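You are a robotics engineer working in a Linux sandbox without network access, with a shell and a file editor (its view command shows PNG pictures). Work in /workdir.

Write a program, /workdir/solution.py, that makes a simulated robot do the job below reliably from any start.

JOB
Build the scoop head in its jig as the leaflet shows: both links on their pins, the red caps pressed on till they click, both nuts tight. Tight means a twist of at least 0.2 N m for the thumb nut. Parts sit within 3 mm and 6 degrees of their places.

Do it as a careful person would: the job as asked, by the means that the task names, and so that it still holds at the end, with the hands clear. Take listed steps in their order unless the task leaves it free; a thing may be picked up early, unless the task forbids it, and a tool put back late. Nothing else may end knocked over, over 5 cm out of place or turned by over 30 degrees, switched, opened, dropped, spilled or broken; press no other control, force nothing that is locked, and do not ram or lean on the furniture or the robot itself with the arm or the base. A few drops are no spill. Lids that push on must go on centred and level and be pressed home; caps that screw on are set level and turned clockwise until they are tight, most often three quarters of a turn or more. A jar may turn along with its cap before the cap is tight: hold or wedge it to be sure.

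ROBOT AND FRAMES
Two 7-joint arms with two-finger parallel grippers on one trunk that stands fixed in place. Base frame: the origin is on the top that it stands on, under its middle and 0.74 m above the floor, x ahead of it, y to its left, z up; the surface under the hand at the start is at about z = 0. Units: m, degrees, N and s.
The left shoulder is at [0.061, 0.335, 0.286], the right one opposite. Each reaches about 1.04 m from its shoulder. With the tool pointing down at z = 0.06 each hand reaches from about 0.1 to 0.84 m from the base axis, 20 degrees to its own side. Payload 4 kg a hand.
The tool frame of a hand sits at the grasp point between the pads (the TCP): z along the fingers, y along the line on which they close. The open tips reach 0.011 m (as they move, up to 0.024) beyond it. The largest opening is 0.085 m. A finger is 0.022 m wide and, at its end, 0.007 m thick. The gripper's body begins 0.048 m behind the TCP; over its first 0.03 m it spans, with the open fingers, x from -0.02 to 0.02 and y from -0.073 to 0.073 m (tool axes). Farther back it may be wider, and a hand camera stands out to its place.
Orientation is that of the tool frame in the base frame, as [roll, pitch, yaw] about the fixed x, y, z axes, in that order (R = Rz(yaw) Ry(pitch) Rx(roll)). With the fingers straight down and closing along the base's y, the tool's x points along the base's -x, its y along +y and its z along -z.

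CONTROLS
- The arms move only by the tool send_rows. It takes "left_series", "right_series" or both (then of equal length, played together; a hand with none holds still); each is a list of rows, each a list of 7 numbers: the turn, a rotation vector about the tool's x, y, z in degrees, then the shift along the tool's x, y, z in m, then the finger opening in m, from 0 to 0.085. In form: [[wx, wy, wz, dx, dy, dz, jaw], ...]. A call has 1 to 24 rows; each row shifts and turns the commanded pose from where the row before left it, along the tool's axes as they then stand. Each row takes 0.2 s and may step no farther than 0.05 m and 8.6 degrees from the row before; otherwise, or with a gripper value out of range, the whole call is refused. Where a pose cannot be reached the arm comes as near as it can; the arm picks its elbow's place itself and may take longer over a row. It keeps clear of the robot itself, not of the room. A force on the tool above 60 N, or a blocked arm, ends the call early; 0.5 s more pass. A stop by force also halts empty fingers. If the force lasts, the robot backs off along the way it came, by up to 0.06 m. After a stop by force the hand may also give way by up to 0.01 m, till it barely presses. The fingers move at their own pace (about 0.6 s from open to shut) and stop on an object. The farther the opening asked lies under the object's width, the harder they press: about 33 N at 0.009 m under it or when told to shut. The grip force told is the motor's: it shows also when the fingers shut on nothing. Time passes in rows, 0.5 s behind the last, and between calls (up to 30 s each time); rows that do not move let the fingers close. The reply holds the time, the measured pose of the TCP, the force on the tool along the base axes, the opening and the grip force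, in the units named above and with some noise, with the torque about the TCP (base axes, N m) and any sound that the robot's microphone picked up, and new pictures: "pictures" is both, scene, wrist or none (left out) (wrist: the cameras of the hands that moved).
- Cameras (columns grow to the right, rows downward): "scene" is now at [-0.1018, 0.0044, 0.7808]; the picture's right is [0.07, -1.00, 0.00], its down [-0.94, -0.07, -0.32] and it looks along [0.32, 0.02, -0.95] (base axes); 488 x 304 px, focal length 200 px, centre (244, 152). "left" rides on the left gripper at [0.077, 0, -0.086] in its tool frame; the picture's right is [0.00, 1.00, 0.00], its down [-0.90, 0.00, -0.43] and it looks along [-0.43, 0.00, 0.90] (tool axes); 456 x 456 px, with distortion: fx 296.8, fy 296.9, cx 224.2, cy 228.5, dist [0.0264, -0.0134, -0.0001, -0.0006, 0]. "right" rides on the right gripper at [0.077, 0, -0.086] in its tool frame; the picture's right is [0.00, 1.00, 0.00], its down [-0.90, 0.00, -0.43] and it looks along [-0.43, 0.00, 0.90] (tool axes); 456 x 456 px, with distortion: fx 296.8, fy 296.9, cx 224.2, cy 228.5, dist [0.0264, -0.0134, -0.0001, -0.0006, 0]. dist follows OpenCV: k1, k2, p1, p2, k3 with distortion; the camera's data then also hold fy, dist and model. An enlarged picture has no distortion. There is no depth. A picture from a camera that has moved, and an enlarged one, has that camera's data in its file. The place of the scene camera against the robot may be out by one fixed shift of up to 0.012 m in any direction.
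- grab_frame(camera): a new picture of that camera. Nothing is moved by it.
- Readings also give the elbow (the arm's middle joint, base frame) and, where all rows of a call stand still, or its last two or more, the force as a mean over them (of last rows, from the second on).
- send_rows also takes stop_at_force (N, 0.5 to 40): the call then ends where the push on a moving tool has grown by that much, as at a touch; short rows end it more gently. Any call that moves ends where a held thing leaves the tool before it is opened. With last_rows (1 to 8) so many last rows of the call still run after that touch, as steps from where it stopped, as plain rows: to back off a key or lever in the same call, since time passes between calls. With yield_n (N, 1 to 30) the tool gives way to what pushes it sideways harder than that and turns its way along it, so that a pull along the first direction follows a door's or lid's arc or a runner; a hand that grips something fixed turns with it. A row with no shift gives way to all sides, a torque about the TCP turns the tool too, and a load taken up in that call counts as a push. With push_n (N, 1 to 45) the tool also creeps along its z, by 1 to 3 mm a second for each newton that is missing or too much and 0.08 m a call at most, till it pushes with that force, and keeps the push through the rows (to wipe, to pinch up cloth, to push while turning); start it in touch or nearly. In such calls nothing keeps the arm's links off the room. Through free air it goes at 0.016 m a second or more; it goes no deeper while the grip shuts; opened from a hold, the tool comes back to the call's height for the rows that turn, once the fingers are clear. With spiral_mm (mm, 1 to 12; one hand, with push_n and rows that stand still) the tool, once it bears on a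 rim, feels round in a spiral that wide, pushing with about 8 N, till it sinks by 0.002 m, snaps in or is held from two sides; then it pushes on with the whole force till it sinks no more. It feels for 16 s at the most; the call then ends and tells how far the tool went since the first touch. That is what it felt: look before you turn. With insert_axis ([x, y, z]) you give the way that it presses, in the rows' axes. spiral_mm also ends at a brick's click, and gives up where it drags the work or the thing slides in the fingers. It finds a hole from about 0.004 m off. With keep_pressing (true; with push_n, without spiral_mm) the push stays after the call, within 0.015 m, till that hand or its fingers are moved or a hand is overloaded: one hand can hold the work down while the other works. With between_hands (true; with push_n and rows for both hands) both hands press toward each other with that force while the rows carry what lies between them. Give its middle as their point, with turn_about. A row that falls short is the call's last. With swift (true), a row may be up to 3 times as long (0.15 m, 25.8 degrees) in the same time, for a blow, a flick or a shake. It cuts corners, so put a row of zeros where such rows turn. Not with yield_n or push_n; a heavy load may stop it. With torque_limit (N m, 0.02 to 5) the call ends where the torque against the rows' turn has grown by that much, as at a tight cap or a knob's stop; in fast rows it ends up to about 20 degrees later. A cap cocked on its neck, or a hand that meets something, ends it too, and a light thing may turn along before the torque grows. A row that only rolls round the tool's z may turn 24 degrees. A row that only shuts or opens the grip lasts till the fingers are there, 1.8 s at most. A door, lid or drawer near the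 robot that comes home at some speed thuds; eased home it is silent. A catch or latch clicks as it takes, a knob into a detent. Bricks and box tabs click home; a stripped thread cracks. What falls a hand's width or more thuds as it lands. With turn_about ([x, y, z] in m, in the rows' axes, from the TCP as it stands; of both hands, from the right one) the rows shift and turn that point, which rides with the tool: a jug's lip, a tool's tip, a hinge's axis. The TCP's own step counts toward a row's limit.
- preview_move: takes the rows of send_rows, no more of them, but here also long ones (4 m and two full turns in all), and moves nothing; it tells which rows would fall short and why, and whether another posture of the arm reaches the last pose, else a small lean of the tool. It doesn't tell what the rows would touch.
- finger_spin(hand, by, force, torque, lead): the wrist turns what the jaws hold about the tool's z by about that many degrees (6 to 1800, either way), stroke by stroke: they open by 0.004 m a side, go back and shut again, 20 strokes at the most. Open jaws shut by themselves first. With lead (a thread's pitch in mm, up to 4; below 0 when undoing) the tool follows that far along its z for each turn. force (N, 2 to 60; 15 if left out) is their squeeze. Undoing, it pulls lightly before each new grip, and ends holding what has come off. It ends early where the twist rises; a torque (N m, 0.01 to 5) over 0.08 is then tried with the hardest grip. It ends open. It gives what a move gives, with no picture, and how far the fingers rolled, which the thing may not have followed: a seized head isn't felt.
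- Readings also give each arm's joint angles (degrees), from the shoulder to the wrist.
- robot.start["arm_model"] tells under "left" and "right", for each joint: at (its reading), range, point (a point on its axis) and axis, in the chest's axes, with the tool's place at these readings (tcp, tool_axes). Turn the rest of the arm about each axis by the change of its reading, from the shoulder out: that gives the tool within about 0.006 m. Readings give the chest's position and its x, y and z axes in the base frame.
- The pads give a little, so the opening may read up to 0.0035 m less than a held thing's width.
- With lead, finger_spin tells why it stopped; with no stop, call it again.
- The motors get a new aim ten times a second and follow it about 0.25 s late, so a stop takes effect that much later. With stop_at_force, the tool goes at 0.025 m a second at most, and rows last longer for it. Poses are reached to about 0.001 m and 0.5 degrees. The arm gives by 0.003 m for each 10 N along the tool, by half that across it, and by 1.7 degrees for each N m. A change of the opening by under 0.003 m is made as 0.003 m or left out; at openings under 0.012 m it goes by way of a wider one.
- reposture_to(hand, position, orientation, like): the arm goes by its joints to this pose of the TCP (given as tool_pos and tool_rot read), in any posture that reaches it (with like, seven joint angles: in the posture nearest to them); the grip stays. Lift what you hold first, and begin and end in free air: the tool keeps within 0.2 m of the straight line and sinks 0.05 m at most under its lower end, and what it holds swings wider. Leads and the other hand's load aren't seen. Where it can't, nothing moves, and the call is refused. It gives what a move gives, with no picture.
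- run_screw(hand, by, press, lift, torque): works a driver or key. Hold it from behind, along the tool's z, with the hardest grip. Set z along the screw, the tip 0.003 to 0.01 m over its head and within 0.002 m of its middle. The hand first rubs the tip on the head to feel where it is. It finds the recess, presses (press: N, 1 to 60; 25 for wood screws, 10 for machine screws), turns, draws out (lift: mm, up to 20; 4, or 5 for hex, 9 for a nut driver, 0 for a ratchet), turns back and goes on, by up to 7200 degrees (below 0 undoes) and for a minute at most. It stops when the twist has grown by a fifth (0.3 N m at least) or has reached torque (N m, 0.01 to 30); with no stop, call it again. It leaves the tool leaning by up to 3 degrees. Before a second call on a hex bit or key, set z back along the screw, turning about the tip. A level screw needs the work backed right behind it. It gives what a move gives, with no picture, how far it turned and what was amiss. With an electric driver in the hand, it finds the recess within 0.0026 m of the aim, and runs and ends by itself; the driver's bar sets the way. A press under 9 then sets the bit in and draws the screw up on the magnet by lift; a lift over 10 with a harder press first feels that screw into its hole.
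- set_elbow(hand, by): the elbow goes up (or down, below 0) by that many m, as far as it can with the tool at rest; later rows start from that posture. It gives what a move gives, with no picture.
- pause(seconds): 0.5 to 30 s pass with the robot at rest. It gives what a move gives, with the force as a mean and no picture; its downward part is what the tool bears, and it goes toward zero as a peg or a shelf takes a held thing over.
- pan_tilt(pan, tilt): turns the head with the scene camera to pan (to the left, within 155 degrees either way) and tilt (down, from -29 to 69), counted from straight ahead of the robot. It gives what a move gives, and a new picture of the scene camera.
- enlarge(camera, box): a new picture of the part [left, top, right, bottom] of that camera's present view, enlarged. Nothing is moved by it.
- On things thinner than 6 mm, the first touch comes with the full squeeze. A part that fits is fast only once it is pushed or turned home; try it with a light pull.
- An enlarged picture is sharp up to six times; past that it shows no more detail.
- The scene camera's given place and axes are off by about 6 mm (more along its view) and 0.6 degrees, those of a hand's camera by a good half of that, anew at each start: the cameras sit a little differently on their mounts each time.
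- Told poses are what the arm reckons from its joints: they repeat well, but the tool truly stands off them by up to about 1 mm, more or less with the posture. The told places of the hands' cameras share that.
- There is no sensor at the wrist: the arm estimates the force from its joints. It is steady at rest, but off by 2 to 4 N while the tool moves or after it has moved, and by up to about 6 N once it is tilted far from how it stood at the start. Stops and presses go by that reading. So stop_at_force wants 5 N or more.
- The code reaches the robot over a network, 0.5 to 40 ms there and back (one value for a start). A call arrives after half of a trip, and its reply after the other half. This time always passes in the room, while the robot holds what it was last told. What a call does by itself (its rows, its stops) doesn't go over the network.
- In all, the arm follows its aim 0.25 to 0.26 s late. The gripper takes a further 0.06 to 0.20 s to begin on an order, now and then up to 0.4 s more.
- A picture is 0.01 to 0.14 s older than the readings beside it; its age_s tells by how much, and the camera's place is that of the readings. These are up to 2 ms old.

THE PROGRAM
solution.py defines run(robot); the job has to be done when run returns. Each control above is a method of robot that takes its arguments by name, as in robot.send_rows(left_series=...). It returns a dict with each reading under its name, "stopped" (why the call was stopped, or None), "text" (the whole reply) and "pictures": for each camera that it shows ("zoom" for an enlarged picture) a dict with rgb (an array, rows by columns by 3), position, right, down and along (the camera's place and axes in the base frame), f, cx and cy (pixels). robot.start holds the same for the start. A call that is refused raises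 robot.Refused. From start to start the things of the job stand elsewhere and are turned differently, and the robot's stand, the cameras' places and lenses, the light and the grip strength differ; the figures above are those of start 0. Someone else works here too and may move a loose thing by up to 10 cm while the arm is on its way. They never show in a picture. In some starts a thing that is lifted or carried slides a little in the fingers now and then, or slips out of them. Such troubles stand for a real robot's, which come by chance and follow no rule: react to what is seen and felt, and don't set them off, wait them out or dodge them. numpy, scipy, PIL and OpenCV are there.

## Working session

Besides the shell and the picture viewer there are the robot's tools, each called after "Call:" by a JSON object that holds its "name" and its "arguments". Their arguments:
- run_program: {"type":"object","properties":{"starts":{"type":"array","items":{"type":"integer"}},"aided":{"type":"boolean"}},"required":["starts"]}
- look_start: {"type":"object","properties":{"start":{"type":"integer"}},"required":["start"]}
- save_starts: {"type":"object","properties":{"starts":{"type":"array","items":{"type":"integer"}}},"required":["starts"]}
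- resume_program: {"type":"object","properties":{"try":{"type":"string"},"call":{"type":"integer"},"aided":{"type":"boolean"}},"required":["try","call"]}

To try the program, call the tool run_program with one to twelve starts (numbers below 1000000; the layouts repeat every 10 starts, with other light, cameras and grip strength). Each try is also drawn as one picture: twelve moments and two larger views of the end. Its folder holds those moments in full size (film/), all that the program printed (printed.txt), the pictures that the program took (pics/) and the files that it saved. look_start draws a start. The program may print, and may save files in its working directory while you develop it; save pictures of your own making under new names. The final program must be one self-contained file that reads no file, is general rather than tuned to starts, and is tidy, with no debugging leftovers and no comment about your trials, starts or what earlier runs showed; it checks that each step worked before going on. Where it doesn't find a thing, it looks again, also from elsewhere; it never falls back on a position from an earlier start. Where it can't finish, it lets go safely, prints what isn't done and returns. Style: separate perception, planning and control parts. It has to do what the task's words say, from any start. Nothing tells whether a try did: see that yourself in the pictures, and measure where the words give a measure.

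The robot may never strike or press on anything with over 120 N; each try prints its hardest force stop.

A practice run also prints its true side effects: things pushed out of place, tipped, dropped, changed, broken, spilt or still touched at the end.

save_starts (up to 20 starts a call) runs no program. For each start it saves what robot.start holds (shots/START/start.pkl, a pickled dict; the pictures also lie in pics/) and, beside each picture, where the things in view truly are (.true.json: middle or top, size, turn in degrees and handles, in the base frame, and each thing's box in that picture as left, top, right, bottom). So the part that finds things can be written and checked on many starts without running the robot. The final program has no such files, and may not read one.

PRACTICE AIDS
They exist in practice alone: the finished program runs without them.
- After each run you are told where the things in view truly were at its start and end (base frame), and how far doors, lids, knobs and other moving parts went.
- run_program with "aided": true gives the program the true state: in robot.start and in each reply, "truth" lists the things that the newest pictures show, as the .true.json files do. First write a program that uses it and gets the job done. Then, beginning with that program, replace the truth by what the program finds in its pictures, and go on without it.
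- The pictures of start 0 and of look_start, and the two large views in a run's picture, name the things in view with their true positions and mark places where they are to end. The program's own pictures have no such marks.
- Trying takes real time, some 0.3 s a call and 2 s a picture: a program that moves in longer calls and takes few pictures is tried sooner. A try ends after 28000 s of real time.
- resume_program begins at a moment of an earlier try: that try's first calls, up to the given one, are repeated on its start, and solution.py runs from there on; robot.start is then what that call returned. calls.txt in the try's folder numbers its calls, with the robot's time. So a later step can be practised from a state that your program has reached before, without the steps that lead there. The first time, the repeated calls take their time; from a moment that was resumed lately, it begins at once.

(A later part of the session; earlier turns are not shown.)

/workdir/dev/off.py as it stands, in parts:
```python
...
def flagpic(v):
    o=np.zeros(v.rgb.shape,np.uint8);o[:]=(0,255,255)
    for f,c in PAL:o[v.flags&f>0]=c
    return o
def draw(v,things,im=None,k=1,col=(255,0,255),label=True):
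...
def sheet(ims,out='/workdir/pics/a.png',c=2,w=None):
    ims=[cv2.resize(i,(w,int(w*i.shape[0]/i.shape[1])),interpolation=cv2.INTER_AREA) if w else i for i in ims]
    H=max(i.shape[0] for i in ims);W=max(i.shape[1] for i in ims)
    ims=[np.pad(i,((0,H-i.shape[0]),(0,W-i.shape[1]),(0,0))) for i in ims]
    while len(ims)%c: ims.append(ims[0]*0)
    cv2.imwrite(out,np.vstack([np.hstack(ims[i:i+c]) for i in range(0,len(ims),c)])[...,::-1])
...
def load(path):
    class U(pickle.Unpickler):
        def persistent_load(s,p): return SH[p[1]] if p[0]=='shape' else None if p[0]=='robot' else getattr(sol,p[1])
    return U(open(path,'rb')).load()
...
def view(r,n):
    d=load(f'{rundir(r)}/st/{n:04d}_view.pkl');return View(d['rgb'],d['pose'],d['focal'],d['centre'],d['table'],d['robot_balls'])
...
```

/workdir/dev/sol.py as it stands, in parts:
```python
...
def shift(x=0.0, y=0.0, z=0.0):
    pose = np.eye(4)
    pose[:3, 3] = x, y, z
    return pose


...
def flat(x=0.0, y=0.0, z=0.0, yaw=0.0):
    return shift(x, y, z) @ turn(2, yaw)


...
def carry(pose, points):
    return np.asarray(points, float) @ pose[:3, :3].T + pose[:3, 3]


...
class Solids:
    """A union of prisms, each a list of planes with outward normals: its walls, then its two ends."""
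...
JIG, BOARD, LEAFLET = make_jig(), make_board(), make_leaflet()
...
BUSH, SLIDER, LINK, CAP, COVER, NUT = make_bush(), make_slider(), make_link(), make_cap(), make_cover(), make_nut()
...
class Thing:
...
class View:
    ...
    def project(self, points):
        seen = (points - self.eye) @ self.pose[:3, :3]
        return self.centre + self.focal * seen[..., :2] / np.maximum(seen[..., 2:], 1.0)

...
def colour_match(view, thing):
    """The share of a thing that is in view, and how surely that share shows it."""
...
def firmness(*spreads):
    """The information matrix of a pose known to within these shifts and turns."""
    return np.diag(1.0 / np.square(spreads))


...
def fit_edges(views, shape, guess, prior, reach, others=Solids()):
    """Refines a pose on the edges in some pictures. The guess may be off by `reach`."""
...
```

Call:
{"name": "run_program", "arguments": {"starts": [31,32,33,34,35,36,37,38,39]}}

```text
start 31: the program ran to its end; ended at 1240 s after 642 calls; force stops 0; side effects: none; picture: runs/024_start31/film.png
truly, at the start (base frame, m): scoop jaw middle [0.166, 0.031, 0.029], turned -156.0 degrees; link middle [0.278, 0.171, 0.019], turned -93.0 degrees; scoop jaw middle [0.372, -0.411, 0.029], turned -93.0 degrees; bush middle [0.336, -0.637, 0.018], turned -8.0 degrees; link middle [0.215, -0.586, 0.019], turned -91.0 degrees; slider middle [0.343, 0.007, 0.009], turned -2.0 degrees; cover plate middle [0.187, -0.446, 0.004], turned -65.0 degrees; thumb nut middle [0.291, 0.048, 0.009], turned 79.0 degrees; pin cap middle [0.138, -0.594, 0.007], turned 149.0 degrees; thumb nut middle [0.131, -0.522, 0.009], turned -133.0 degrees; scoop leaflet middle [0.554, -0.211, 0.133], turned -93.0 degrees; parts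 board middle [0.272, -0.587, 0.009], turned -91.0 degrees; insulating tape middle [0.622, 0.245, 0.01], turned -90.0 degrees; safety goggles middle [0.592, -0.665, 0.037], turned -105.0 degrees; parts board middle [0.335, 0.168, 0.009], turned -93.0 degrees
truly, at the end (base frame, m): scoop jaw middle [0.203, -0.267, 0.051], turned 0.0 degrees; link middle [0.251, -0.213, 0.066], turned -70.0 degrees; scoop jaw middle [0.25, -0.267, 0.051], turned 0.0 degrees; link middle [0.203, -0.213, 0.066], turned -111.0 degrees; slider middle [0.227, -0.129, 0.061], turned 0.0 degrees; cover plate middle [0.227, -0.158, 0.075], turned 0.0 degrees; thumb nut middle [0.227, -0.15, 0.088], turned 0.0 degrees; thumb nut middle [0.227, -0.1, 0.088], turned 50.0 degrees; parts board middle [0.335, 0.168, 0.009], turned -93.0 degrees; scoop leaflet middle [0.554, -0.211, 0.133], turned -93.0 degrees; parts board middle [0.272, -0.587, 0.009], turned -91.0 degrees
cover: the cover has moved
back nut: the nut is not where it was
back nut: the nut is not where it was
back nut: the nut is not where it was
back nut: the nut is not where it was
The scoop head is built.
calls 642 real 1436 sim 1240.2

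start 32: the program ran to its end; ended at 134 s after 129 calls; force stops 0; side effects: none; picture: runs/024_start32/film.png
truly, at the start (base frame, m): scoop jaw middle [0.369, 0.064, 0.029], turned -102.0 degrees; link middle [0.45, 0.474, 0.019], turned -113.0 degrees; scoop jaw middle [0.278, -0.036, 0.029], turned -78.0 degrees; link middle [-0.176, -0.054, 0.019], turned -138.0 degrees; slider middle [0.201, 0.324, 0.009], turned -14.0 degrees; cover plate middle [0.11, -0.079, 0.004], turned -166.0 degrees; pin cap middle [0.483, 0.167, 0.007], turned -125.0 degrees; thumb nut middle [0.466, 0.231, 0.009], turned -167.0 degrees; thumb nut middle [0.269, -0.209, 0.009], turned 109.0 degrees; scoop leaflet middle [0.514, -0.047, 0.133], turned -131.0 degrees; parts board middle [0.502, 0.452, 0.009], turned -113.0 degrees
truly, at the end (base frame, m): scoop jaw middle [0.167, 0.093, 0.051], turned -46.0 degrees; link middle [0.45, 0.474, 0.019], turned -113.0 degrees; scoop jaw middle [0.2, 0.059, 0.051], turned -45.0 degrees; bush middle [0.099, -0.088, 0.018], turned -40.0 degrees; link middle [-0.176, -0.054, 0.019], turned -138.0 degrees; slider middle [0.201, 0.324, 0.009], turned -14.0 degrees; cover plate middle [0.11, -0.079, 0.004], turned -166.0 degrees; pin cap middle [0.483, 0.167, 0.007], turned -125.0 degrees; thumb nut middle [0.466, 0.231, 0.009], turned -167.0 degrees; pin cap middle [-0.123, -0.002, 0.007], turned -48.0 degrees; parts board middle [-0.138, -0.096, 0.009], turned -138.0 degrees; parts board middle [0.502, 0.452, 0.009], turned -113.0 degrees; safety goggles middle [0.16, -0.465, 0.037], turned -150.0 degrees; scoop leaflet middle [0.514, -0.047, 0.133], turned -131.0 degrees
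front bush: the bush has moved
front bush: the bush has moved
front bush: the bush has moved
front bush: the bush has moved
front bush: the bush has moved
front bush: the bush has moved
Stopped, as the front bush is not in its place. Not done: front bush, back bush, slider, left link, right link, left cap, right cap, cover, front nut, back nut.
calls 129 real 202 sim 133.7

start 33: the program ran to its end; ended at 415 s after 339 calls; force stops 0; side effects: none; picture: runs/024_start33/film.png
truly, at the start (base frame, m): scoop jaw middle [0.269, -0.201, 0.029], turned 71.0 degrees; link middle [0.069, -0.224, 0.019], turned 4.0 degrees; scoop jaw middle [0.571, -0.206, 0.029], turned 73.0 degrees; bush middle [0.913, -0.175, 0.01], turned 119.0 degrees; link middle [0.8, -0.159, 0.019], turned 3.0 degrees; slider middle [0.053, 0.182, 0.009], turned -110.0 degrees; cover plate middle [0.554, 0.072, 0.004], turned -82.0 degrees; thumb nut middle [0.147, -0.186, 0.013], turned -91.0 degrees; pin cap middle [0.749, 0.018, 0.007], turned -41.0 degrees; thumb nut middle [0.662, 0.051, 0.009], turned 161.0 degrees; scoop leaflet middle [0.436, 0.238, 0.133], turned -1.0 degrees
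truly, at the end (base frame, m): scoop jaw middle [0.467, -0.095, 0.051], turned 91.0 degrees; bush middle [0.35, -0.073, 0.062], turned 93.0 degrees; link middle [0.069, -0.224, 0.019], turned 4.0 degrees; scoop jaw middle [0.467, -0.049, 0.051], turned 91.0 degrees; bush middle [0.3, -0.073, 0.062], turned -83.0 degrees; link middle [0.393, 0.037, 0.004], turned 0.0 degrees; slider middle [0.33, -0.072, 0.061], turned 90.0 degrees; cover plate middle [0.554, 0.072, 0.004], turned -82.0 degrees; thumb nut middle [0.147, -0.186, 0.013], turned -91.0 degrees; pin cap middle [0.749, 0.018, 0.007], turned -41.0 degrees; thumb nut middle [0.662, 0.051, 0.009], turned 161.0 degrees; scoop leaflet middle [0.436, 0.238, 0.133], turned -1.0 degrees; parts board middle [0.066, -0.167, 0.009], turned 4.0 degrees
left link: no way was found for the left arm
left link: the jig is not where it was
left link: the jig is not where it was
left link: the jig is not where it was
left link: the jig is not where it was
left link: the jig is not where it was
Stopped, as the left link is not in its place. Not done: left link, right link, left cap, right cap, cover, front nut, back nut.
calls 339 real 539 sim 414.7

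start 34: the program ran to its end; ended at 1111 s after 731 calls; force stops 0; side effects: none; picture: runs/024_start34/film.png
truly, at the start (base frame, m): scoop jaw middle [0.112, 0.07, 0.029], turned -9.0 degrees; bush middle [0.36, 0.099, 0.01], turned -44.0 degrees; link middle [0.186, 0.291, 0.019], turned -85.0 degrees; scoop jaw middle [0.246, -0.319, 0.029], turned 84.0 degrees; slider middle [0.201, 0.168, 0.009], turned -100.0 degrees; cover plate middle [0.351, -0.182, 0.004], turned 10.0 degrees; pin cap middle [0.305, 0.088, 0.007], turned -5.0 degrees; thumb nut middle [0.312, 0.267, 0.017], turned 102.0 degrees; scoop leaflet middle [0.526, 0.019, 0.133], turned -82.0 degrees; parts board middle [0.243, 0.297, 0.009], turned -85.0 degrees; insulating tape middle [0.622, 0.345, 0.01], turned -90.0 degrees; safety goggles middle [0.592, -0.565, 0.037], turned -105.0 degrees
truly, at the end (base frame, m): scoop jaw middle [0.203, -0.167, 0.051], turned 0.0 degrees; bush middle [0.227, -0.05, 0.061], turned -75.0 degrees; link middle [0.251, -0.114, 0.066], turned 112.0 degrees; scoop jaw middle [0.251, -0.167, 0.051], turned 0.0 degrees; link middle [0.203, -0.113, 0.066], turned -109.0 degrees; slider middle [0.227, -0.03, 0.061], turned 0.0 degrees; cover plate middle [0.227, -0.06, 0.075], turned 0.0 degrees; pin cap middle [0.263, -0.146, 0.078], turned -20.0 degrees; thumb nut middle [0.227, -0.05, 0.088], turned 59.0 degrees; pin cap middle [0.191, -0.146, 0.078], turned 115.0 degrees; thumb nut middle [0.136, -0.378, 0.009], turned 116.0 degrees; insulating tape middle [0.622, 0.345, 0.01], turned -90.0 degrees; parts board middle [0.228, -0.515, 0.009], turned -89.0 degrees; safety goggles middle [0.592, -0.565, 0.037], turned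 -105.0 degrees; tape measure middle [0.68, 0.68, 0.033], turned -65.0 degrees; scoop leaflet middle [0.526, 0.019, 0.133], turned -82.0 degrees
cover: the cover did not go on
cover: the cover did not go on
front nut: the nut is not where it was
front nut: the nut is not where it was
front nut: the nut is not where it was
back nut: the nut is not where it was
back nut: the nut is not where it was
back nut: the nut is not where it was
back nut: no way was found to take the nut
back nut: no way was found to take the nut
back nut: no way was found to take the nut
Stopped, as the back nut is not in its place. Not done: back nut.
calls 731 real 1366 sim 1111.2

start 35: the program ran to its end; ended at 99 s after 107 calls; force stops 0; side effects: none; picture: runs/024_start35/film.png
truly, at the start (base frame, m): scoop jaw middle [0.126, 0.122, 0.029], turned -114.0 degrees; link middle [0.309, 0.21, 0.019], turned -110.0 degrees; scoop jaw middle [0.067, -0.501, 0.029], turned -55.0 degrees; slider middle [0.324, 0.009, 0.009], turned -36.0 degrees; cover plate middle [0.257, -0.409, 0.004], turned -107.0 degrees; thumb nut middle [0.391, 0.142, 0.017], turned 73.0 degrees; pin cap middle [0.35, -0.335, 0.007], turned -122.0 degrees; thumb nut middle [0.28, -0.615, 0.017], turned -169.0 degrees; scoop leaflet middle [0.528, -0.14, 0.133], turned -98.0 degrees; safety goggles middle [0.592, -0.665, 0.037], turned -105.0 degrees; parts board middle [0.272, -0.617, 0.009], turned -84.0 degrees; insulating tape middle [0.622, 0.245, 0.01], turned -90.0 degrees; parts board middle [0.362, 0.19, 0.009], turned -110.0 degrees
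truly, at the end (base frame, m): scoop jaw middle [0.126, 0.122, 0.029], turned -114.0 degrees; scoop jaw middle [0.067, -0.501, 0.029], turned -55.0 degrees; bush middle [0.131, -0.359, 0.01], turned -46.0 degrees; link middle [0.215, -0.624, 0.019], turned -84.0 degrees; slider middle [0.324, 0.009, 0.009], turned -36.0 degrees; cover plate middle [0.257, -0.409, 0.004], turned -107.0 degrees; thumb nut middle [0.391, 0.142, 0.017], turned 73.0 degrees; pin cap middle [0.35, -0.335, 0.007], turned -122.0 degrees; thumb nut middle [0.28, -0.615, 0.017], turned -169.0 degrees; parts board middle [0.272, -0.617, 0.009], turned -84.0 degrees
left jaw: the left jaw could not be brought to the jig
left jaw: the left jaw could not be brought to the jig
left jaw: the left jaw could not be brought to the jig
left jaw: the left jaw could not be brought to the jig
left jaw: the left jaw could not be brought to the jig
left jaw: the left jaw could not be brought to the jig
Stopped, as the left jaw is not in its place. Not done: left jaw, right jaw, front bush, back bush, slider, left link, right link, left cap, right cap, cover, front nut, back nut.
calls 107 real 171 sim 99.4

start 36: the program ran to its end; ended at 1179 s after 665 calls; force stops 0; side effects: none; picture: runs/024_start36/film.png
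truly, at the start (base frame, m): scoop jaw middle [0.193, -0.293, 0.029], turned -15.0 degrees; link middle [0.09, 0.097, 0.019], turned -42.0 degrees; scoop jaw middle [0.337, -0.377, 0.029], turned 138.0 degrees; bush middle [0.439, -0.309, 0.01], turned -180.0 degrees; link middle [0.52, -0.532, 0.019], turned -75.0 degrees; slider middle [0.096, -0.098, 0.009], turned -3.0 degrees; cover plate middle [0.481, -0.352, 0.004], turned -41.0 degrees; thumb nut middle [0.174, 0.031, 0.009], turned -98.0 degrees; pin cap middle [0.665, -0.251, 0.007], turned -30.0 degrees; thumb nut middle [0.503, -0.342, 0.017], turned 32.0 degrees; scoop leaflet middle [0.553, -0.012, 0.133], turned -34.0 degrees; parts board middle [0.575, -0.517, 0.009], turned -75.0 degrees
truly, at the end (base frame, m): scoop jaw middle [0.333, -0.257, 0.051], turned 46.0 degrees; scoop jaw middle [0.366, -0.223, 0.051], turned 46.0 degrees; bush middle [0.231, -0.123, 0.061], turned -134.0 degrees; link middle [0.328, -0.185, 0.066], turned -24.0 degrees; slider middle [0.251, -0.143, 0.061], turned 45.0 degrees; cover plate middle [0.272, -0.164, 0.075], turned 45.0 degrees; thumb nut middle [0.267, -0.158, 0.088], turned 145.0 degrees; pin cap middle [0.36, -0.2, 0.078], turned 30.0 degrees; thumb nut middle [0.231, -0.122, 0.088], turned -41.0 degrees; scoop leaflet middle [0.553, -0.012, 0.133], turned -34.0 degrees; parts board middle [0.128, 0.139, 0.009], turned -42.0 degrees
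cover: the cover did not go on
cover: the cover did not go on
front nut: the nut is not where it was
front nut: the nut is not where it was
back nut: the nut is not where it was
The scoop head is built.
calls 665 real 1389 sim 1178.9

start 37: the program ran to its end; ended at 925 s after 764 calls; force stops 0; side effects: sh cap0 is still touched; picture: runs/024_start37/film.png
truly, at the start (base frame, m): scoop jaw middle [0.332, 0.041, 0.029], turned -120.0 degrees; bush middle [0.412, 0.033, 0.01], turned 109.0 degrees; link middle [0.197, 0.209, 0.019], turned -76.0 degrees; scoop jaw middle [0.093, -0.572, 0.029], turned 12.0 degrees; slider middle [0.149, 0.033, 0.009], turned -60.0 degrees; cover plate middle [0.367, -0.319, 0.004], turned -175.0 degrees; thumb nut middle [0.062, 0.182, 0.009], turned -118.0 degrees; pin cap middle [0.458, -0.492, 0.007], turned -134.0 degrees; thumb nut middle [0.301, -0.74, 0.009], turned -120.0 degrees; safety goggles middle [0.592, -0.665, 0.037], turned -105.0 degrees; scoop leaflet middle [0.539, -0.148, 0.133], turned -90.0 degrees; parts board middle [0.247, -0.58, 0.009], turned -90.0 degrees
truly, at the end (base frame, m): scoop jaw middle [0.202, -0.266, 0.051], turned -3.0 degrees; bush middle [0.227, -0.15, 0.062], turned 54.0 degrees; link middle [0.251, -0.213, 0.066], turned -69.0 degrees; scoop jaw middle [0.251, -0.267, 0.051], turned 1.0 degrees; link middle [0.203, -0.212, 0.066], turned 68.0 degrees; slider middle [0.227, -0.129, 0.061], turned 0.0 degrees; cover plate middle [0.367, -0.319, 0.004], turned -175.0 degrees; thumb nut middle [0.062, 0.182, 0.009], turned -118.0 degrees; thumb nut middle [0.301, -0.74, 0.009], turned -120.0 degrees; parts board middle [0.252, 0.224, 0.009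], turned -76.0 degrees; parts board middle [0.247, -0.58, 0.009], turned -90.0 degrees
left jaw: the left jaw is not where it was
left cap: the cap slipped out
right cap: the right cap did not go on
right cap: the right cap did not go on
right cap: the cap slipped out
Stopped, as a part is nowhere to be seen. Not done: right cap, cover, front nut, back nut.
calls 764 real 1324 sim 924.2

start 38: the program ran to its end; ended at 993 s after 499 calls; force stops 0; side effects: none; picture: runs/024_start38/film.png
truly, at the start (base frame, m): scoop jaw middle [0.04, -0.129, 0.029], turned 23.0 degrees; link middle [0.275, 0.292, 0.019], turned -62.0 degrees; scoop jaw middle [0.191, -0.275, 0.029], turned -100.0 degrees; bush middle [0.336, -0.301, 0.01], turned -4.0 degrees; slider middle [0.338, 0.115, 0.009], turned 80.0 degrees; cover plate middle [0.22, -0.358, 0.004], turned -87.0 degrees; pin cap middle [0.248, 0.159, 0.007], turned 112.0 degrees; thumb nut middle [0.13, 0.161, 0.009], turned -119.0 degrees; pin cap middle [0.325, -0.369, 0.007], turned -42.0 degrees; thumb nut middle [0.407, -0.204, 0.009], turned -7.0 degrees; scoop leaflet middle [0.549, -0.169, 0.133], turned -90.0 degrees; parts board middle [0.325, 0.319, 0.009], turned -62.0 degrees
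truly, at the end (base frame, m): scoop jaw middle [0.203, -0.167, 0.051], turned -1.0 degrees; link middle [0.251, -0.113, 0.066], turned -69.0 degrees; scoop jaw middle [0.251, -0.166, 0.051], turned 1.0 degrees; link middle [0.203, -0.113, 0.066], turned -111.0 degrees; slider middle [0.227, -0.03, 0.061], turned 0.0 degrees; cover plate middle [0.227, -0.06, 0.075], turned 0.0 degrees; pin cap middle [0.264, -0.146, 0.078], turned 128.0 degrees; thumb nut middle [0.227, -0.05, 0.088], turned 130.0 degrees; thumb nut middle [0.227, 0.0, 0.088], turned 29.0 degrees; parts board middle [0.325, 0.319, 0.009], turned -62.0 degrees; scoop leaflet middle [0.549, -0.169, 0.133], turned -90.0 degrees
cover: the cover did not go on
The scoop head is built.
calls 499 real 1232 sim 992.8

start 39: the program ran to its end; ended at 1032 s after 477 calls; force stops 0; side effects: none; picture: runs/024_start39/film.png
truly, at the start (base frame, m): scoop jaw middle [0.37, 0.183, 0.029], turned 21.0 degrees; scoop jaw middle [0.112, 0.115, 0.029], turned -170.0 degrees; link middle [0.176, -0.302, 0.019], turned -86.0 degrees; slider middle [0.436, 0.428, 0.009], turned -35.0 degrees; cover plate middle [0.33, -0.065, 0.004], turned -82.0 degrees; pin cap middle [0.325, 0.335, 0.007], turned 81.0 degrees; thumb nut middle [0.226, 0.35, 0.009], turned -146.0 degrees; pin cap middle [0.435, -0.212, 0.007], turned -172.0 degrees; scoop leaflet middle [0.565, 0.1, 0.133], turned -84.0 degrees; parts board middle [0.234, 0.502, 0.009], turned -79.0 degrees; insulating tape middle [0.622, 0.545, 0.01], turned -90.0 degrees; parts board middle [0.233, -0.298, 0.009], turned -86.0 degrees
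truly, at the end (base frame, m): scoop jaw middle [0.203, 0.033, 0.051], turned -1.0 degrees; link middle [0.203, 0.087, 0.066], turned -111.0 degrees; scoop jaw middle [0.251, 0.033, 0.051], turned 0.0 degrees; link middle [0.252, 0.087, 0.066], turned 110.0 degrees; slider middle [0.227, 0.171, 0.061], turned 0.0 degrees; cover plate middle [0.227, 0.141, 0.075], turned 0.0 degrees; pin cap middle [0.191, 0.054, 0.078], turned 7.0 degrees; thumb nut middle [0.227, 0.15, 0.088], turned 116.0 degrees; thumb nut middle [0.227, 0.2, 0.088], turned 31.0 degrees; parts board middle [0.234, 0.502, 0.009], turned -79.0 degrees; scoop leaflet middle [0.565, 0.1, 0.133], turned -84.0 degrees
front bush: the bush has moved
back bush: the bush is not where it was
back bush: the bush is not where it was
The scoop head is built.
calls 477 real 1254 sim 1032.0
```

```bash
cd /workdir; cat dev/lg.sh; grep -n 'STEP\|!!' runs/024_start32/log.txt | head; W=230 dev/lg.sh 024_start32 84 100 | head -40; ls runs/024_start32/ov | tail -12
```

```text
#!/bin/bash
# lg.sh RUN [from] [to] : log without joint hints
f=$(ls -d /workdir/runs/$1* | head -1)/log.txt
sed -e 's/\(left\|right\) joints allow a turn about the tool.s z of: \[[^]]*\]//; s/ \+/ /g; s/send_rows/sr/; s/stop_at_force/saf/; s/| *$//' $f | awk -v a=${2:-0} -v b=${3:-99999} '{ if (match($0,/^\[[0-9]+/)) n=substr($0,2,RLENGTH-1)+0; if (n>=a && n<=b) print }' | cut -c1-${W:-260}
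4:[16 11s t=0] === STEP left jaw
56:[51 77s t=50] === STEP right jaw
105:[84 132s t=87] === STEP front bush
120:[90 146s t=97]   !! Trouble the bush has moved
123:[92 148s t=99] === STEP front bush
138:[98 159s t=106]   !! Trouble the bush has moved
141:[100 162s t=108] === STEP front bush
155:[105 168s t=112]   !! Trouble the bush has moved
158:[107 171s t=114] === STEP front bush
172:[112 179s t=118]   !! Trouble the bush has moved
[84 131s t=87] fit jig [84] (212.5,104.3,-0.3 yaw -135.3 lean 0.1) d [-0.01 -0.32 0.17 -0. -0. 0.17] sup 0.8
[84 131s t=87] fit left jaw [84] (222.5,94.5,21.0 yaw -134.7 lean 0.1) d [-0.07 0.02 0.02 -0. -0.01 0.49] sup 0.49
[84 131s t=87] fit right jaw [84] (202.8,114.3,21.1 yaw -136.0 lean 0.1) d [-0.02 -0. 0.02 0. -0. -0.12] sup 0.55
[84 132s t=87] fit right jaw [84] (203.6,114.6,22.3 yaw -136.5 lean 0.3) d [-0.78 0.35 1.2 0.01 -0.21 -0.44] sup 0.84
[84 132s t=87] === STEP front bush
[84 132s t=87] search 
[84 132s t=87] choose (-75.0,0.0,52.0 yaw 0.0 lean 0.0) 
[84 132s t=87] choose -> right bush at (101.6,-83.0,7.7 yaw -0.0 lean 0.1) grasp (101.6,-83.0,37.1 yaw -0.0 lean 179.9) open 24.0 merit 25 direct True goal (266.0,157.1,51.6 yaw -30.3 lean 0.1) 0.2s
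[84 132s t=87] look_at_part right 
[85 135s t=91] . sr r 14 [128.5 18.1 145.8] [179.9 -0.1 112.2] w 9.7 F [ 0.5 1.3 -1.5] 
[86 140s t=94] . sr r 14 [ 85.6 -81. 155.9] [-179.7 0.2 -0.3] w 9.7 F [-1.4 0.6 0.4] 
[87 141s t=94] update 0.2 s board -131,-89,-1; board 492,444,-3; slider 201,321,-1; nut 266,-201,-1; link 438,460,15; bush 276,410,-0; nut 468,229,-1; cap 485,166,-1; cover 109,-80,-1; bush 99,-88,8; link -193,-58,-0
[87 141s t=94] choose (-75.0,0.0,52.0 yaw 0.0 lean 0.0) 
[87 141s t=94] choose -> right bush at (98.6,-87.8,8.5 yaw -0.0 lean 0.2) grasp (98.7,-87.8,37.9 yaw -15.0 lean 179.8) open 24.0 merit 24 direct True goal (266.0,157.1,51.6 yaw -30.3 lean 0.1) 0.4s
[87 141s t=94] pick right 
[88 143s t=95] . sr r 2 [100.4 -88.3 136.3] [179.6 -0.2 -15. ] w 23.8 F [-0.4 2.4 -0.9] 
[89 144s t=97] . sr r 4 [ 97.8 -87.8 61.4] [179.6 0.1 -14.8] w 23.8 F [-0.9 0.6 -1.8] 
[90 146s t=97] fit bush [87, 90] (96.6,-86.9,2.2 yaw -0.0 lean 0.0) d [ 0.34 1.12 2.16 0. -0. -0. ] sup 0.42
[90 146s t=97] fit bush [87, 90] (99.3,-87.5,8.2 yaw -0.0 lean 0.0) d [ 0.81 0.34 0.16 -0. 0. 0. ] sup 0.77
[90 146s t=97] !! Trouble the bush has moved
[91 147s t=98] . sr r 2 [ 97.7 -87.7 70.1] [179.8 0.3 -14.7] w 23.8 F [-1.4 0.6 -1.3] 
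[92 148s t=99] . sr r 4 [ 97.6 -88. 136.3] [179.8 0.3 -14.8] w 23.8 F [-0.4 -0.5 -1.4] 
[92 148s t=99] === STEP front bush
[92 148s t=99] search 
[92 148s t=99] choose (-75.0,0.0,52.0 yaw 0.0 lean 0.0) 
[92 149s t=99] choose -> right bush at (99.3,-87.5,8.2 yaw -0.0 lean 0.0) grasp (99.3,-87.5,37.6 yaw -15.0 lean 180.0) open 24.0 merit 24 direct True goal (266.0,157.1,51.6 yaw -30.3 lean 0.1) 0.4s
[92 149s t=99] look_at_part right 
[93 150s t=100] . sr r 1 [ 84.6 -81.3 154.8] [-179.6 -0.1 -14.8] w 23.8 F [-1. 2.5 -1.2] 
[94 153s t=104] . reposture_to r [ 84.9 -81.5 154.4] [-179.7 -0.2 -14.8] w 23.8 F [ 1.2 1.3 -1.3] 
[95 155s t=104] update 0.2 s board -131,-89,-1; board 492,444,-3; slider 201,321,-1; nut 266,-201,-1; link 438,460,15; bush 276,410,-0; nut 468,229,-1; cap 485,166,-1; bush 99,-87,9; link -170,-50,15; cap -113,-6,8
[95 155s t=104] choose (-75.0,0.0,52.0 yaw 0.0 lean 0.0) 
[95 155s t=104] choose -> right bush at (99.1,-87.3,8.6 yaw 0.0 lean 0.2) grasp (99.2,-87.3,38.0 yaw -15.0 lean 179.8) open 24.0 merit 24 direct True goal (266.0,157.1,51.6 yaw -30.3 lean 0.1) 0.2s
[95 155s t=104] pick right 
[96 156s t=105] . sr r 1 [ 98.8 -87.7 136.1] [-179.8 -0.2 -14.8] w 23.8 F [-2.5 1.7 0.4] 
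[97 158s t=106] . sr r 4 [ 98.6 -86.6 62.1] [179.8 0.3 -15.4] w 23.8 F [0.4 0.4 0.9] 
[98 159s t=106] fit bush [95, 98] (97.3,-87.0,0.2 yaw 0.0 lean 0.0) d [ 0.42 -0.33 0.2 0. 0. 0. ] sup 0.53
[98 159s t=106] fit bush [95, 98] (99.2,-87.5,7.5 yaw 0.0 lean 0.0) d [ 0.28 -0.31 -0.47 -0. 0.01 -0. ] sup 0.84
[98 159s t=106] !! Trouble the bush has moved
[99 160s t=107] . sr r 2 [ 98.9 -87. 71.4] [179.9 0.3 -15.4] w 23.8 F [ 1.1 0.4 -0.4] 
[100 162s t=108] . sr r 4 [ 98.7 -86.4 135.9] [-180. 0.3 -15.3] w 23.8 F [ 0.4 0. -2. ] 
0087_scene.png
0090_bush.png
0095_scene.png
0098_bush.png
0102_scene.png
0105_bush.png
0109_scene.png
0112_bush.png
0116_scene.png
0119_bush.png
0123_scene.png
0126_bush.png
```

```bash
cd /workdir; cat dev/off.py dev/mont.py
```

```text
"""offline helpers"""
import pickle,sys,time,numpy as np,cv2
sys.path.insert(0,'/workdir/dev')
from sol import *
np.set_printoptions(precision=1,suppress=True,linewidth=200,legacy='1.25')
def tool_of(r,h):
    T=shift(*np.array(r[h+'_tool_pos'])*1000);T[:3,:3]=Rotation.from_euler('xyz',r[h+'_tool_rot'],degrees=True).as_matrix();return T
def cam_of(p):
    T=shift(*np.array(p['position'])*1000);U,_,V=np.linalg.svd(np.array([p['right'],p['down'],p['along']]).T);T[:3,:3]=U@V;return T
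ARMS={h:ArmModel(h,(60,y,286)) for h,y in(('left',330),('right',-330))}
def robot_balls(st):
    b=[MAST]
    for h,a in ARMS.items():
        T=tool_of(st,h);b+=[a.column,a.limb_balls(T,np.array(st[h+'_elbow'])*1000),carry_balls(T,hand_balls(st[h+'_width']*1000))]
    return np.concatenate(b)
def mosaic(s):
    st,t=pickle.load(open(f'/workdir/runs/011_start{s}/tiles.pkl','rb'))
    im=np.vstack([np.hstack([z['rgb'] for z in t[4*r:4*r+4]]) for r in range(4)])
    return st,View(im,cam_of(t[0]),t[0]['f'],(t[0]['cx']-.5,t[0]['cy']-.5),table_colour(im),robot_balls(st)+(0,0,0,8))
PAL=[(BLUE,(60,90,140)),(NEUTRAL,(130,130,130)),(WOOD,(170,130,80)),(PALE,(230,230,230)),(DARK,(20,20,20)),(GREEN,(0,200,0)),(ORANGE,(255,120,0)),(RED,(255,0,0)),(YELLOW,(255,255,0)),(BLOCKED,(90,0,90))]
def flagpic(v):
    o=np.zeros(v.rgb.shape,np.uint8);o[:]=(0,255,255)
    for f,c in PAL:o[v.flags&f>0]=c
    return o
def draw(v,things,im=None,k=1,col=(255,0,255),label=True):
    if im is None:
        im=cv2.resize(v.rgb,None,fx=k,fy=k,interpolation=cv2.INTER_CUBIC);im=(255*(im/255.)**.7).astype(np.uint8)
    for t in things:
        eye=carry(inv(t.pose),v.eye);e=t.shape.edges_from(eye);e=e[~t.shape.solids.grown(-.15).hide(eye,e[:,:3])]
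        for u in v.project(carry(t.pose,e[:,:3])):
            if abs(u).max()<4000: cv2.circle(im,(int(((u[0]+.5)*k-.5)*16),int(((u[1]+.5)*k-.5)*16)),16,col,-1,cv2.LINE_AA,4)
        u=v.project(t.centre)*k
        if label and abs(u).max()<4000: cv2.putText(im,t.shape.name,(int(u[0])+12,int(u[1])-12),0,.5,(255,255,0),1)
    return im
def sheet(ims,out='/workdir/pics/a.png',c=2,w=None):
    ims=[cv2.resize(i,(w,int(w*i.shape[0]/i.shape[1])),interpolation=cv2.INTER_AREA) if w else i for i in ims]
    H=max(i.shape[0] for i in ims);W=max(i.shape[1] for i in ims)
    ims=[np.pad(i,((0,H-i.shape[0]),(0,W-i.shape[1]),(0,0))) for i in ims]
    while len(ims)%c: ims.append(ims[0]*0)
    cv2.imwrite(out,np.vstack([np.hstack(ims[i:i+c]) for i in range(0,len(ims),c)])[...,::-1])
import sol,glob,os
SH={s.name:s for s in [JIG,BOARD,LEAFLET,*PARTS_LIST]}
def load(path):
    class U(pickle.Unpickler):
        def persistent_load(s,p): return SH[p[1]] if p[0]=='shape' else None if p[0]=='robot' else getattr(sol,p[1])
    return U(open(path,'rb')).load()
def rundir(r): return sorted(glob.glob(f'/workdir/runs/{r}*'))[0]
def view(r,n):
    d=load(f'{rundir(r)}/st/{n:04d}_view.pkl');return View(d['rgb'],d['pose'],d['focal'],d['centre'],d['table'],d['robot_balls'])
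def desc(p): return f'({p[0,3]:.1f},{p[1,3]:.1f},{p[2,3]:.1f} yaw {yaw_of(p):.1f} lean {lean_of(p):.1f})'
import sys,glob
from PIL import Image, ImageDraw
def mont(files,out,cols=3,rot=False,size=None,label=True):
    ims=[Image.open(f).convert('RGB') for f in files]
    if rot: ims=[i.rotate(180) for i in ims]
    if size: ims=[i.resize((size,int(size*i.size[1]/i.size[0])),Image.LANCZOS) for i in ims]
    w=max(i.size[0] for i in ims);h=max(i.size[1] for i in ims)
    W=Image.new('RGB',(w*cols,h*((len(ims)+cols-1)//cols)))
    for k,i in enumerate(ims):
        if label: ImageDraw.Draw(i).text((3,3),files[k].split('/')[-1],fill=(255,255,0))
        W.paste(i,((k%cols)*w,(k//cols)*h))
    W.save(out)
if __name__=='__main__':
    import argparse
    p=argparse.ArgumentParser();p.add_argument('files',nargs='+');p.add_argument('-o',default='pics/a.png');p.add_argument('-c',type=int,default=3);p.add_argument('-r',action='store_true');p.add_argument('-s',type=int)
    a=p.parse_args();mont(a.files,a.o,a.c,a.r,a.s)
```

```bash
cd /workdir/dev; cat > _t.py <<'E'
from off import *
ims=[]
for r,n in (('024_start32',90),('024_start32',87)):
    v=view(r,n); t=Thing(BUSH,flat(99.3,-87.5,8.2)); print(colour_match(v,t),v.table)
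    ims+=[draw(v,[t]),flagpic(v)]
    u=v.project(t.centre).astype(int); print(v.rgb[u[1]-3:u[1]+3,u[0]].tolist())
sheet(ims,c=4,w=360)
E
python3 _t.py; grep -n 'moved' ../runs/024_start3[19]/log.txt
```

```text
(1.0, 0.25) [100. 121. 135.]
[[255, 255, 167], [255, 255, 164], [255, 255, 166], [255, 255, 166], [255, 254, 164], [254, 253, 164]]
(1.0, 0.9285714285714286) [100. 121. 135.]
[[186, 148, 63], [205, 162, 63], [205, 161, 62], [184, 144, 55], [130, 97, 30], [62, 41, 0]]
../runs/024_start31/log.txt:579:[378 657s t=500]   !! Trouble the cover has moved
../runs/024_start39/log.txt:135:[102 178s t=125]   !! Trouble the bush has moved
```

View /workdir/pics/a.png

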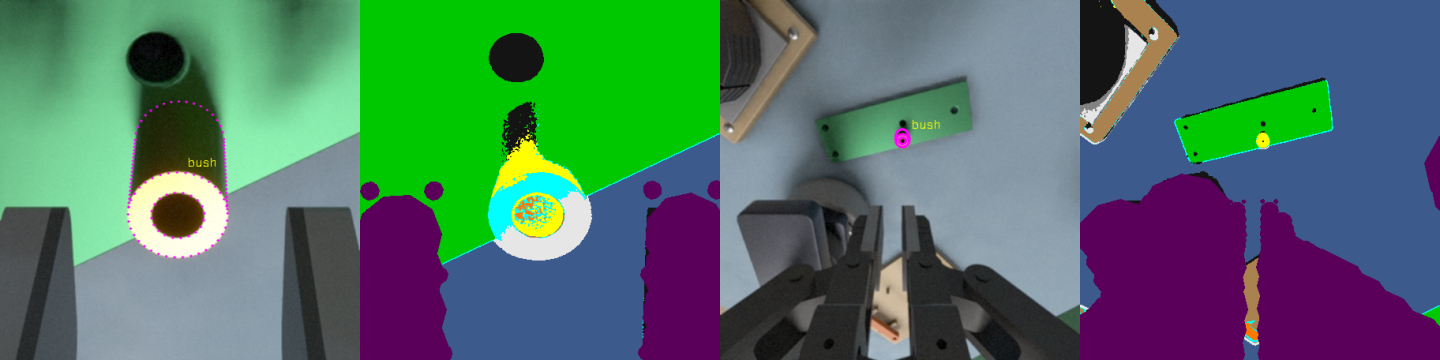

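```bash
cd /workdir/dev; cat > _t.py <<'E'
from off import *
import re,collections
R=collections.defaultdict(list)
for d in sorted(glob.glob('/workdir/runs/024_*'))+glob.glob('/workdir/runs/023_start20'):
    r=os.path.basename(d)
    for f in sorted(glob.glob(d+'/st/*_fit_*.pkl')):
        ns,shape,guess,prior,reach,oth,pose=load(f)
        if len(ns)==2 and reach==2.5 and shape is not JIG:
            vs=[view(r,n) for n in ns]
            fits=[fit_edges(vs,shape,shift(*(carry(guess,shape.centre)-vs[0].eye)*(l-guess[2,3])/(carry(guess,shape.centre)-vs[0].eye)[2])@guess,prior,2.5,Solids(oth)) for l in((0,8,15) if shape is LINK else (0,8))]
            p=max(fits,key=lambda f:f.support).pose
            s=fit_edges(vs[1:],shape,p,firmness(.1,.1,.1,.01,.01,.01),.6,Solids(oth)).support
            c=colour_match(vs[1],Thing(shape,p))[1]
            R[shape.name].append(f'{r[-2:]}:{ns[1]} {s:.2f}/{c:.2f}')
for k,v in R.items(): print(k,' | '.join(v))
E
python3 _t.py
```

```text
left jaw 31:37 0.93/0.98 | 32:34 0.91/1.00 | 33:35 0.98/1.00 | 34:35 0.93/1.00 | 36:40 0.93/0.94 | 37:96 0.94/0.98 | 37:120 0.95/1.00 | 38:37 0.90/1.00 | 39:33 0.93/1.00 | 20:39 0.99/0.98
right jaw 31:80 0.97/0.96 | 32:56 0.95/1.00 | 33:61 0.96/1.00 | 34:57 0.94/1.00 | 36:76 0.97/1.00 | 37:142 0.88/0.98 | 38:62 0.92/1.00 | 39:59 0.92/1.00 | 20:61 0.99/0.96
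bush 31:113 0.99/1.00 | 31:139 1.00/0.96 | 32:90 0.98/0.25 | 32:98 0.98/0.25 | 32:105 0.98/0.18 | 32:112 0.98/0.21 | 32:119 0.98/0.29 | 32:126 0.98/0.21 | 33:92 0.99/0.93 | 33:119 1.00/0.97 | 33:143 0.98/0.86 | 34:87 0.99/0.93 | 34:109 0.99/0.89 | 36:103 0.99/0.96 | 36:127 0.99/0.89 | 37:176 0.99/0.96 | 37:217 0.93/1.00 | 37:239 0.99/0.93 | 38:86 0.97/0.86 | 38:109 0.98/0.82 | 39:102 0.02/0.00 | 39:114 0.99/1.00 | 39:179 0.98/1.00 | 39:200 1.00/0.86 | 20:89 0.96/0.96 | 20:125 1.00/0.89
slider 31:163 0.95/1.00 | 33:166 0.99/1.00 | 34:145 0.98/1.00 | 36:155 0.96/1.00 | 37:266 0.94/1.00 | 38:137 0.99/1.00 | 39:223 0.98/1.00 | 20:148 0.97/0.98
link 31:193 1.00/1.00 | 31:222 0.98/1.00 | 31:247 1.00/0.84 | 33:209 1.00/1.00 | 33:228 1.00/1.00 | 33:252 1.00/1.00 | 33:276 1.00/1.00 | 33:299 1.00/1.00 | 33:321 1.00/1.00 | 34:173 0.81/1.00 | 34:197 0.98/1.00 | 34:222 1.00/1.00 | 36:192 0.99/1.00 | 36:219 0.95/1.00 | 37:305 0.97/1.00 | 37:328 0.99/1.00 | 37:352 1.00/1.00 | 38:172 0.98/1.00 | 38:198 0.99/1.00 | 38:219 1.00/1.00 | 39:252 1.00/1.00 | 39:272 1.00/1.00 | 39:300 1.00/1.00 | 39:319 1.00/1.00 | 20:177 0.99/1.00 | 20:236 0.98/1.00 | 20:262 1.00/1.00
cap 31:273 0.99/0.83 | 31:298 1.00/0.92 | 31:327 0.98/0.88 | 34:245 0.99/0.96 | 34:270 1.00/0.96 | 34:293 0.98/0.88 | 36:242 0.99/1.00 | 36:267 1.00/1.00 | 37:379 0.27/0.93 | 37:393 0.98/1.00 | 37:445 0.26/0.93 | 37:464 0.43/0.92 | 37:569 0.51/1.00 | 37:672 0.24/0.96 | 38:246 1.00/1.00 | 38:270 1.00/1.00 | 39:344 1.00/0.96 | 39:368 0.99/0.96 | 20:289 0.99/1.00 | 20:315 0.98/0.96
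cover 31:353 0.42/0.86 | 31:378 0.47/0.55 | 31:385 0.88/0.64 | 34:317 0.49/0.81 | 34:431 0.48/0.81 | 34:544 0.99/0.95 | 36:316 0.45/0.81 | 36:419 0.48/0.81 | 36:529 0.90/1.00 | 38:301 0.45/0.71 | 38:412 0.95/0.95 | 39:397 0.97/1.00 | 20:337 0.94/1.00
nut 31:423 0.53/0.97 | 31:595 0.59/0.97 | 31:621 0.60/0.91 | 34:601 0.60/1.00 | 36:296 0.60/1.00 | 36:579 0.48/1.00 | 36:642 0.58/1.00 | 38:445 0.63/1.00 | 38:474 0.60/0.94 | 39:422 0.51/0.97 | 39:452 0.64/1.00 | 20:361 0.64/1.00 | 20:387 0.74/1.00
```

```bash
cd /workdir; W=200 dev/lg.sh 024_start37 374 396 | grep -v 'choose (\|search' | cut -c1-190; cd runs/024_start37/ov; ls | grep -i 'cap' | tr '\n' ' ' | cut -c1-900; python3 ../../../dev/mont.py 0379_cap.png 0393_cap.png 0445_cap.png 0464_cap.png 0569_cap.png 0672_cap.png -c 6 -s 260 -o /workdir/pics/a.png
```

```text
[374 659s t=498] fit jig [374] (227.0,-225.0,-0.0 yaw -90.1 lean 0.1) d [-0.2 -0.12 -0.16 -0. -0. 0.08] sup 0.87
[374 659s t=498] fit left jaw [374] (241.2,-225.0,21.6 yaw -88.0 lean 0.2) d [-0.03 0.02 0. -0. -0. -0.07] sup 0.92
[374 659s t=498] fit right jaw [374] (213.0,-225.2,21.7 yaw -87.5 lean 0.1) d [ 0.01 0.01 0.02 -0. -0. 0.85] sup 0.89
[374 659s t=498] fit slider [374] (226.6,-181.1,52.0 yaw -89.8 lean 0.1) d [ 0.29 0.39 0.01 -0. 0. 0.18] sup 0.87
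[374 659s t=498] fit link [374] (203.6,-214.6,61.4 yaw -109.0 lean 0.2) d [ 0.76 0.87 0.42 -0.01 -0.01 -0.13] sup 0.94
[374 659s t=498] === STEP left cap
[374 659s t=498] choose -> left cap at (257.3,152.3,7.5 yaw -0.0 lean 0.2) grasp (257.2,152.3,34.9 yaw -75.0 lean 179.8) open 26.0 merit 26 direct True goal (264.1,-245.2,69.9 yaw -90.1 lean
[374 659s t=498] look_at_part left 
[375 661s t=501] . sr l 10 [252.5 173.3 138.1] [-179.8 -0.2 -74.8] w 17.6 F [-1.2 -1.6 -1.6] 
[376 662s t=501] update 0.0 s nut 306,-741,-0; cap 451,-490,-0; cover 360,-328,0; board 246,-579,-0; board 252,223,-1; nut 63,181,-0; cap 260,151,0
[376 665s t=501] choose -> left cap at (260.4,150.8,0.1 yaw 0.0 lean 0.2) grasp (261.9,144.9,29.8 yaw -74.9 lean 155.1) open 26.0 merit 0 direct False goal (230.9,-7.9,0.0 yaw -75.0 lean 0.0
[376 665s t=501] pick left 
[377 669s t=506] . sr l 4 [262.3 145.3 138.6] [-179.7 25.2 -74.8] w 25.6 F [-0.7 1.5 -1.9] 
[378 671s t=507] . sr l 5 [261. 144.6 50.6] [179.8 25. -75.5] w 25.6 F [-2.6 1.2 -1.9] 
[379 671s t=507] fit cap [376, 379] (260.4,150.7,1.0 yaw 0.0 lean 0.0) d [ 0.01 -0.14 0.98 -0. -0.01 0. ] sup 0.49
[379 671s t=507] fit cap [376, 379] (260.7,149.1,8.1 yaw 0.0 lean 0.0) d [-0.16 0.25 0.13 -0. -0. 0. ] sup 0.47
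[380 672s t=508] . sr l 1 [262.3 143.3 59.9] [-179.7 24.6 -74.8] w 25.6 F [-1.4 2. -3.7] 
[381 673s t=509] . sr l 1 [262.5 143.2 60.4] [179.8 25.3 -75. ] w 25.6 F [-1.3 1.5 -3.4] 
[382 673s t=509] . sr l 1 [262.4 143.3 59.2] [179.8 25.4 -75. ] w 25.6 F [-2. 0.9 -2.4] 
[383 674s t=510] . sr l 1 [262.5 143.4 59.1] [179.4 24.9 -75.2] w 25.6 F [-2.2 0.7 -1.9] 
[384 676s t=512] . sr l 5 {'saf': 8} [262.1 143.1 37.6] [179.4 25. -75.2] w 25.6 F [-1. 0.8 -1.1] 
[385 677s t=512] . sr l 1 [262.4 142.7 38.5] [179.5 24.9 -75.2] w 0.0 F [-0.7 0.2 1.1] 
[385 677s t=512] !! Trouble the cap slipped out
[386 678s t=513] . sr l 2 [262.2 142.8 44.9] [179.5 24.9 -75.2] w 0.0 F [-0.5 2.6 -2.5] | stopped in row 2 (left hand): the held thing left the tool; the commanded pose is now the measured o
[387 680s t=515] . sr l 5 [262.2 143.5 138.8] [179.5 24.9 -75.1] w 0.0 F [-0.3 1.1 -3.5] 
[387 680s t=515] === STEP left cap
[387 680s t=515] choose -> right cap at (450.6,-490.3,-0.4 yaw 0.0 lean 0.2) grasp (450.5,-490.2,27.0 yaw -120.0 lean 179.8) open 26.0 merit 26 direct True goal (264.1,-245.2,69.9 yaw -90.1 
[387 680s t=515] look_at_part right 
[388 683s t=518] . sr r 11 [ 459.4 -474.4 136.2] [ 180. 0. -120.] w 19.5 F [-2.8 -0.9 0.9] 
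[389 687s t=521] . reposture_to r [ 461. -474.1 136.2] [ 179.7 -0.2 -120.1] w 19.5 F [-1. 0.5 0. ] 
[390 688s t=521] update 0.1 s nut 306,-741,-0; board 246,-579,-0; board 252,223,-1; nut 63,181,-0; cap 457,-492,-1; cover 366,-318,-1
[390 688s t=521] choose -> right cap at (457.5,-491.8,-1.2 yaw -0.0 lean 0.4) grasp (457.4,-491.9,26.2 yaw -135.0 lean 179.6) open 26.0 merit 26 direct True goal (264.1,-245.2,69.9 yaw -90.1
[390 688s t=521] pick right 
[391 690s t=523] . sr r 2 [ 456.3 -491.8 136.1] [ 180. 0.8 -134.9] w 25.6 F [-1.3 0.3 0.5] 
[392 692s t=524] . sr r 5 [ 457.3 -492. 47.4] [-180. 0.2 -134.9] w 25.6 F [-2.3 -1. 1.7] 
[393 693s t=524] fit cap [390, 393] (457.5,-492.1,0.3 yaw -0.0 lean 0.0) d [ 0.21 -0.1 0.34 0. -0. 0. ] sup 0.92
[393 693s t=524] fit cap [390, 393] (456.8,-492.9,2.5 yaw -0.0 lean 0.0) d [ 0.67 0.91 -5.51 0.01 -0.01 -0. ] sup 0.9
[394 694s t=525] . sr r 1 [ 457.2 -492.1 49.9] [-179.9 0.2 -134.9] w 25.6 F [-2.1 -1.1 1.4] 
[395 695s t=526] . sr r 1 [ 457.2 -492.4 48.3] [-179.9 0.2 -134.9] w 25.6 F [-1.6 0.1 0.7] 
[396 696s t=526] . sr r 1 [ 457.2 -492.2 49.4] [-179.9 0.2 -134.9] w 25.6 F [-2.2 0.4 -0.2] 
0379_cap.png 0393_cap.png 0403_cap.png 0414_cap.png 0445_cap.png 0453_cap.png 0464_cap.png 0475_cap.png 0502_cap.png 0531_cap.png 0558_cap.png 0569_cap.png 0578_cap.png 0607_cap.png 0634_cap.png 0661_cap.png 0672_cap.png 
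```

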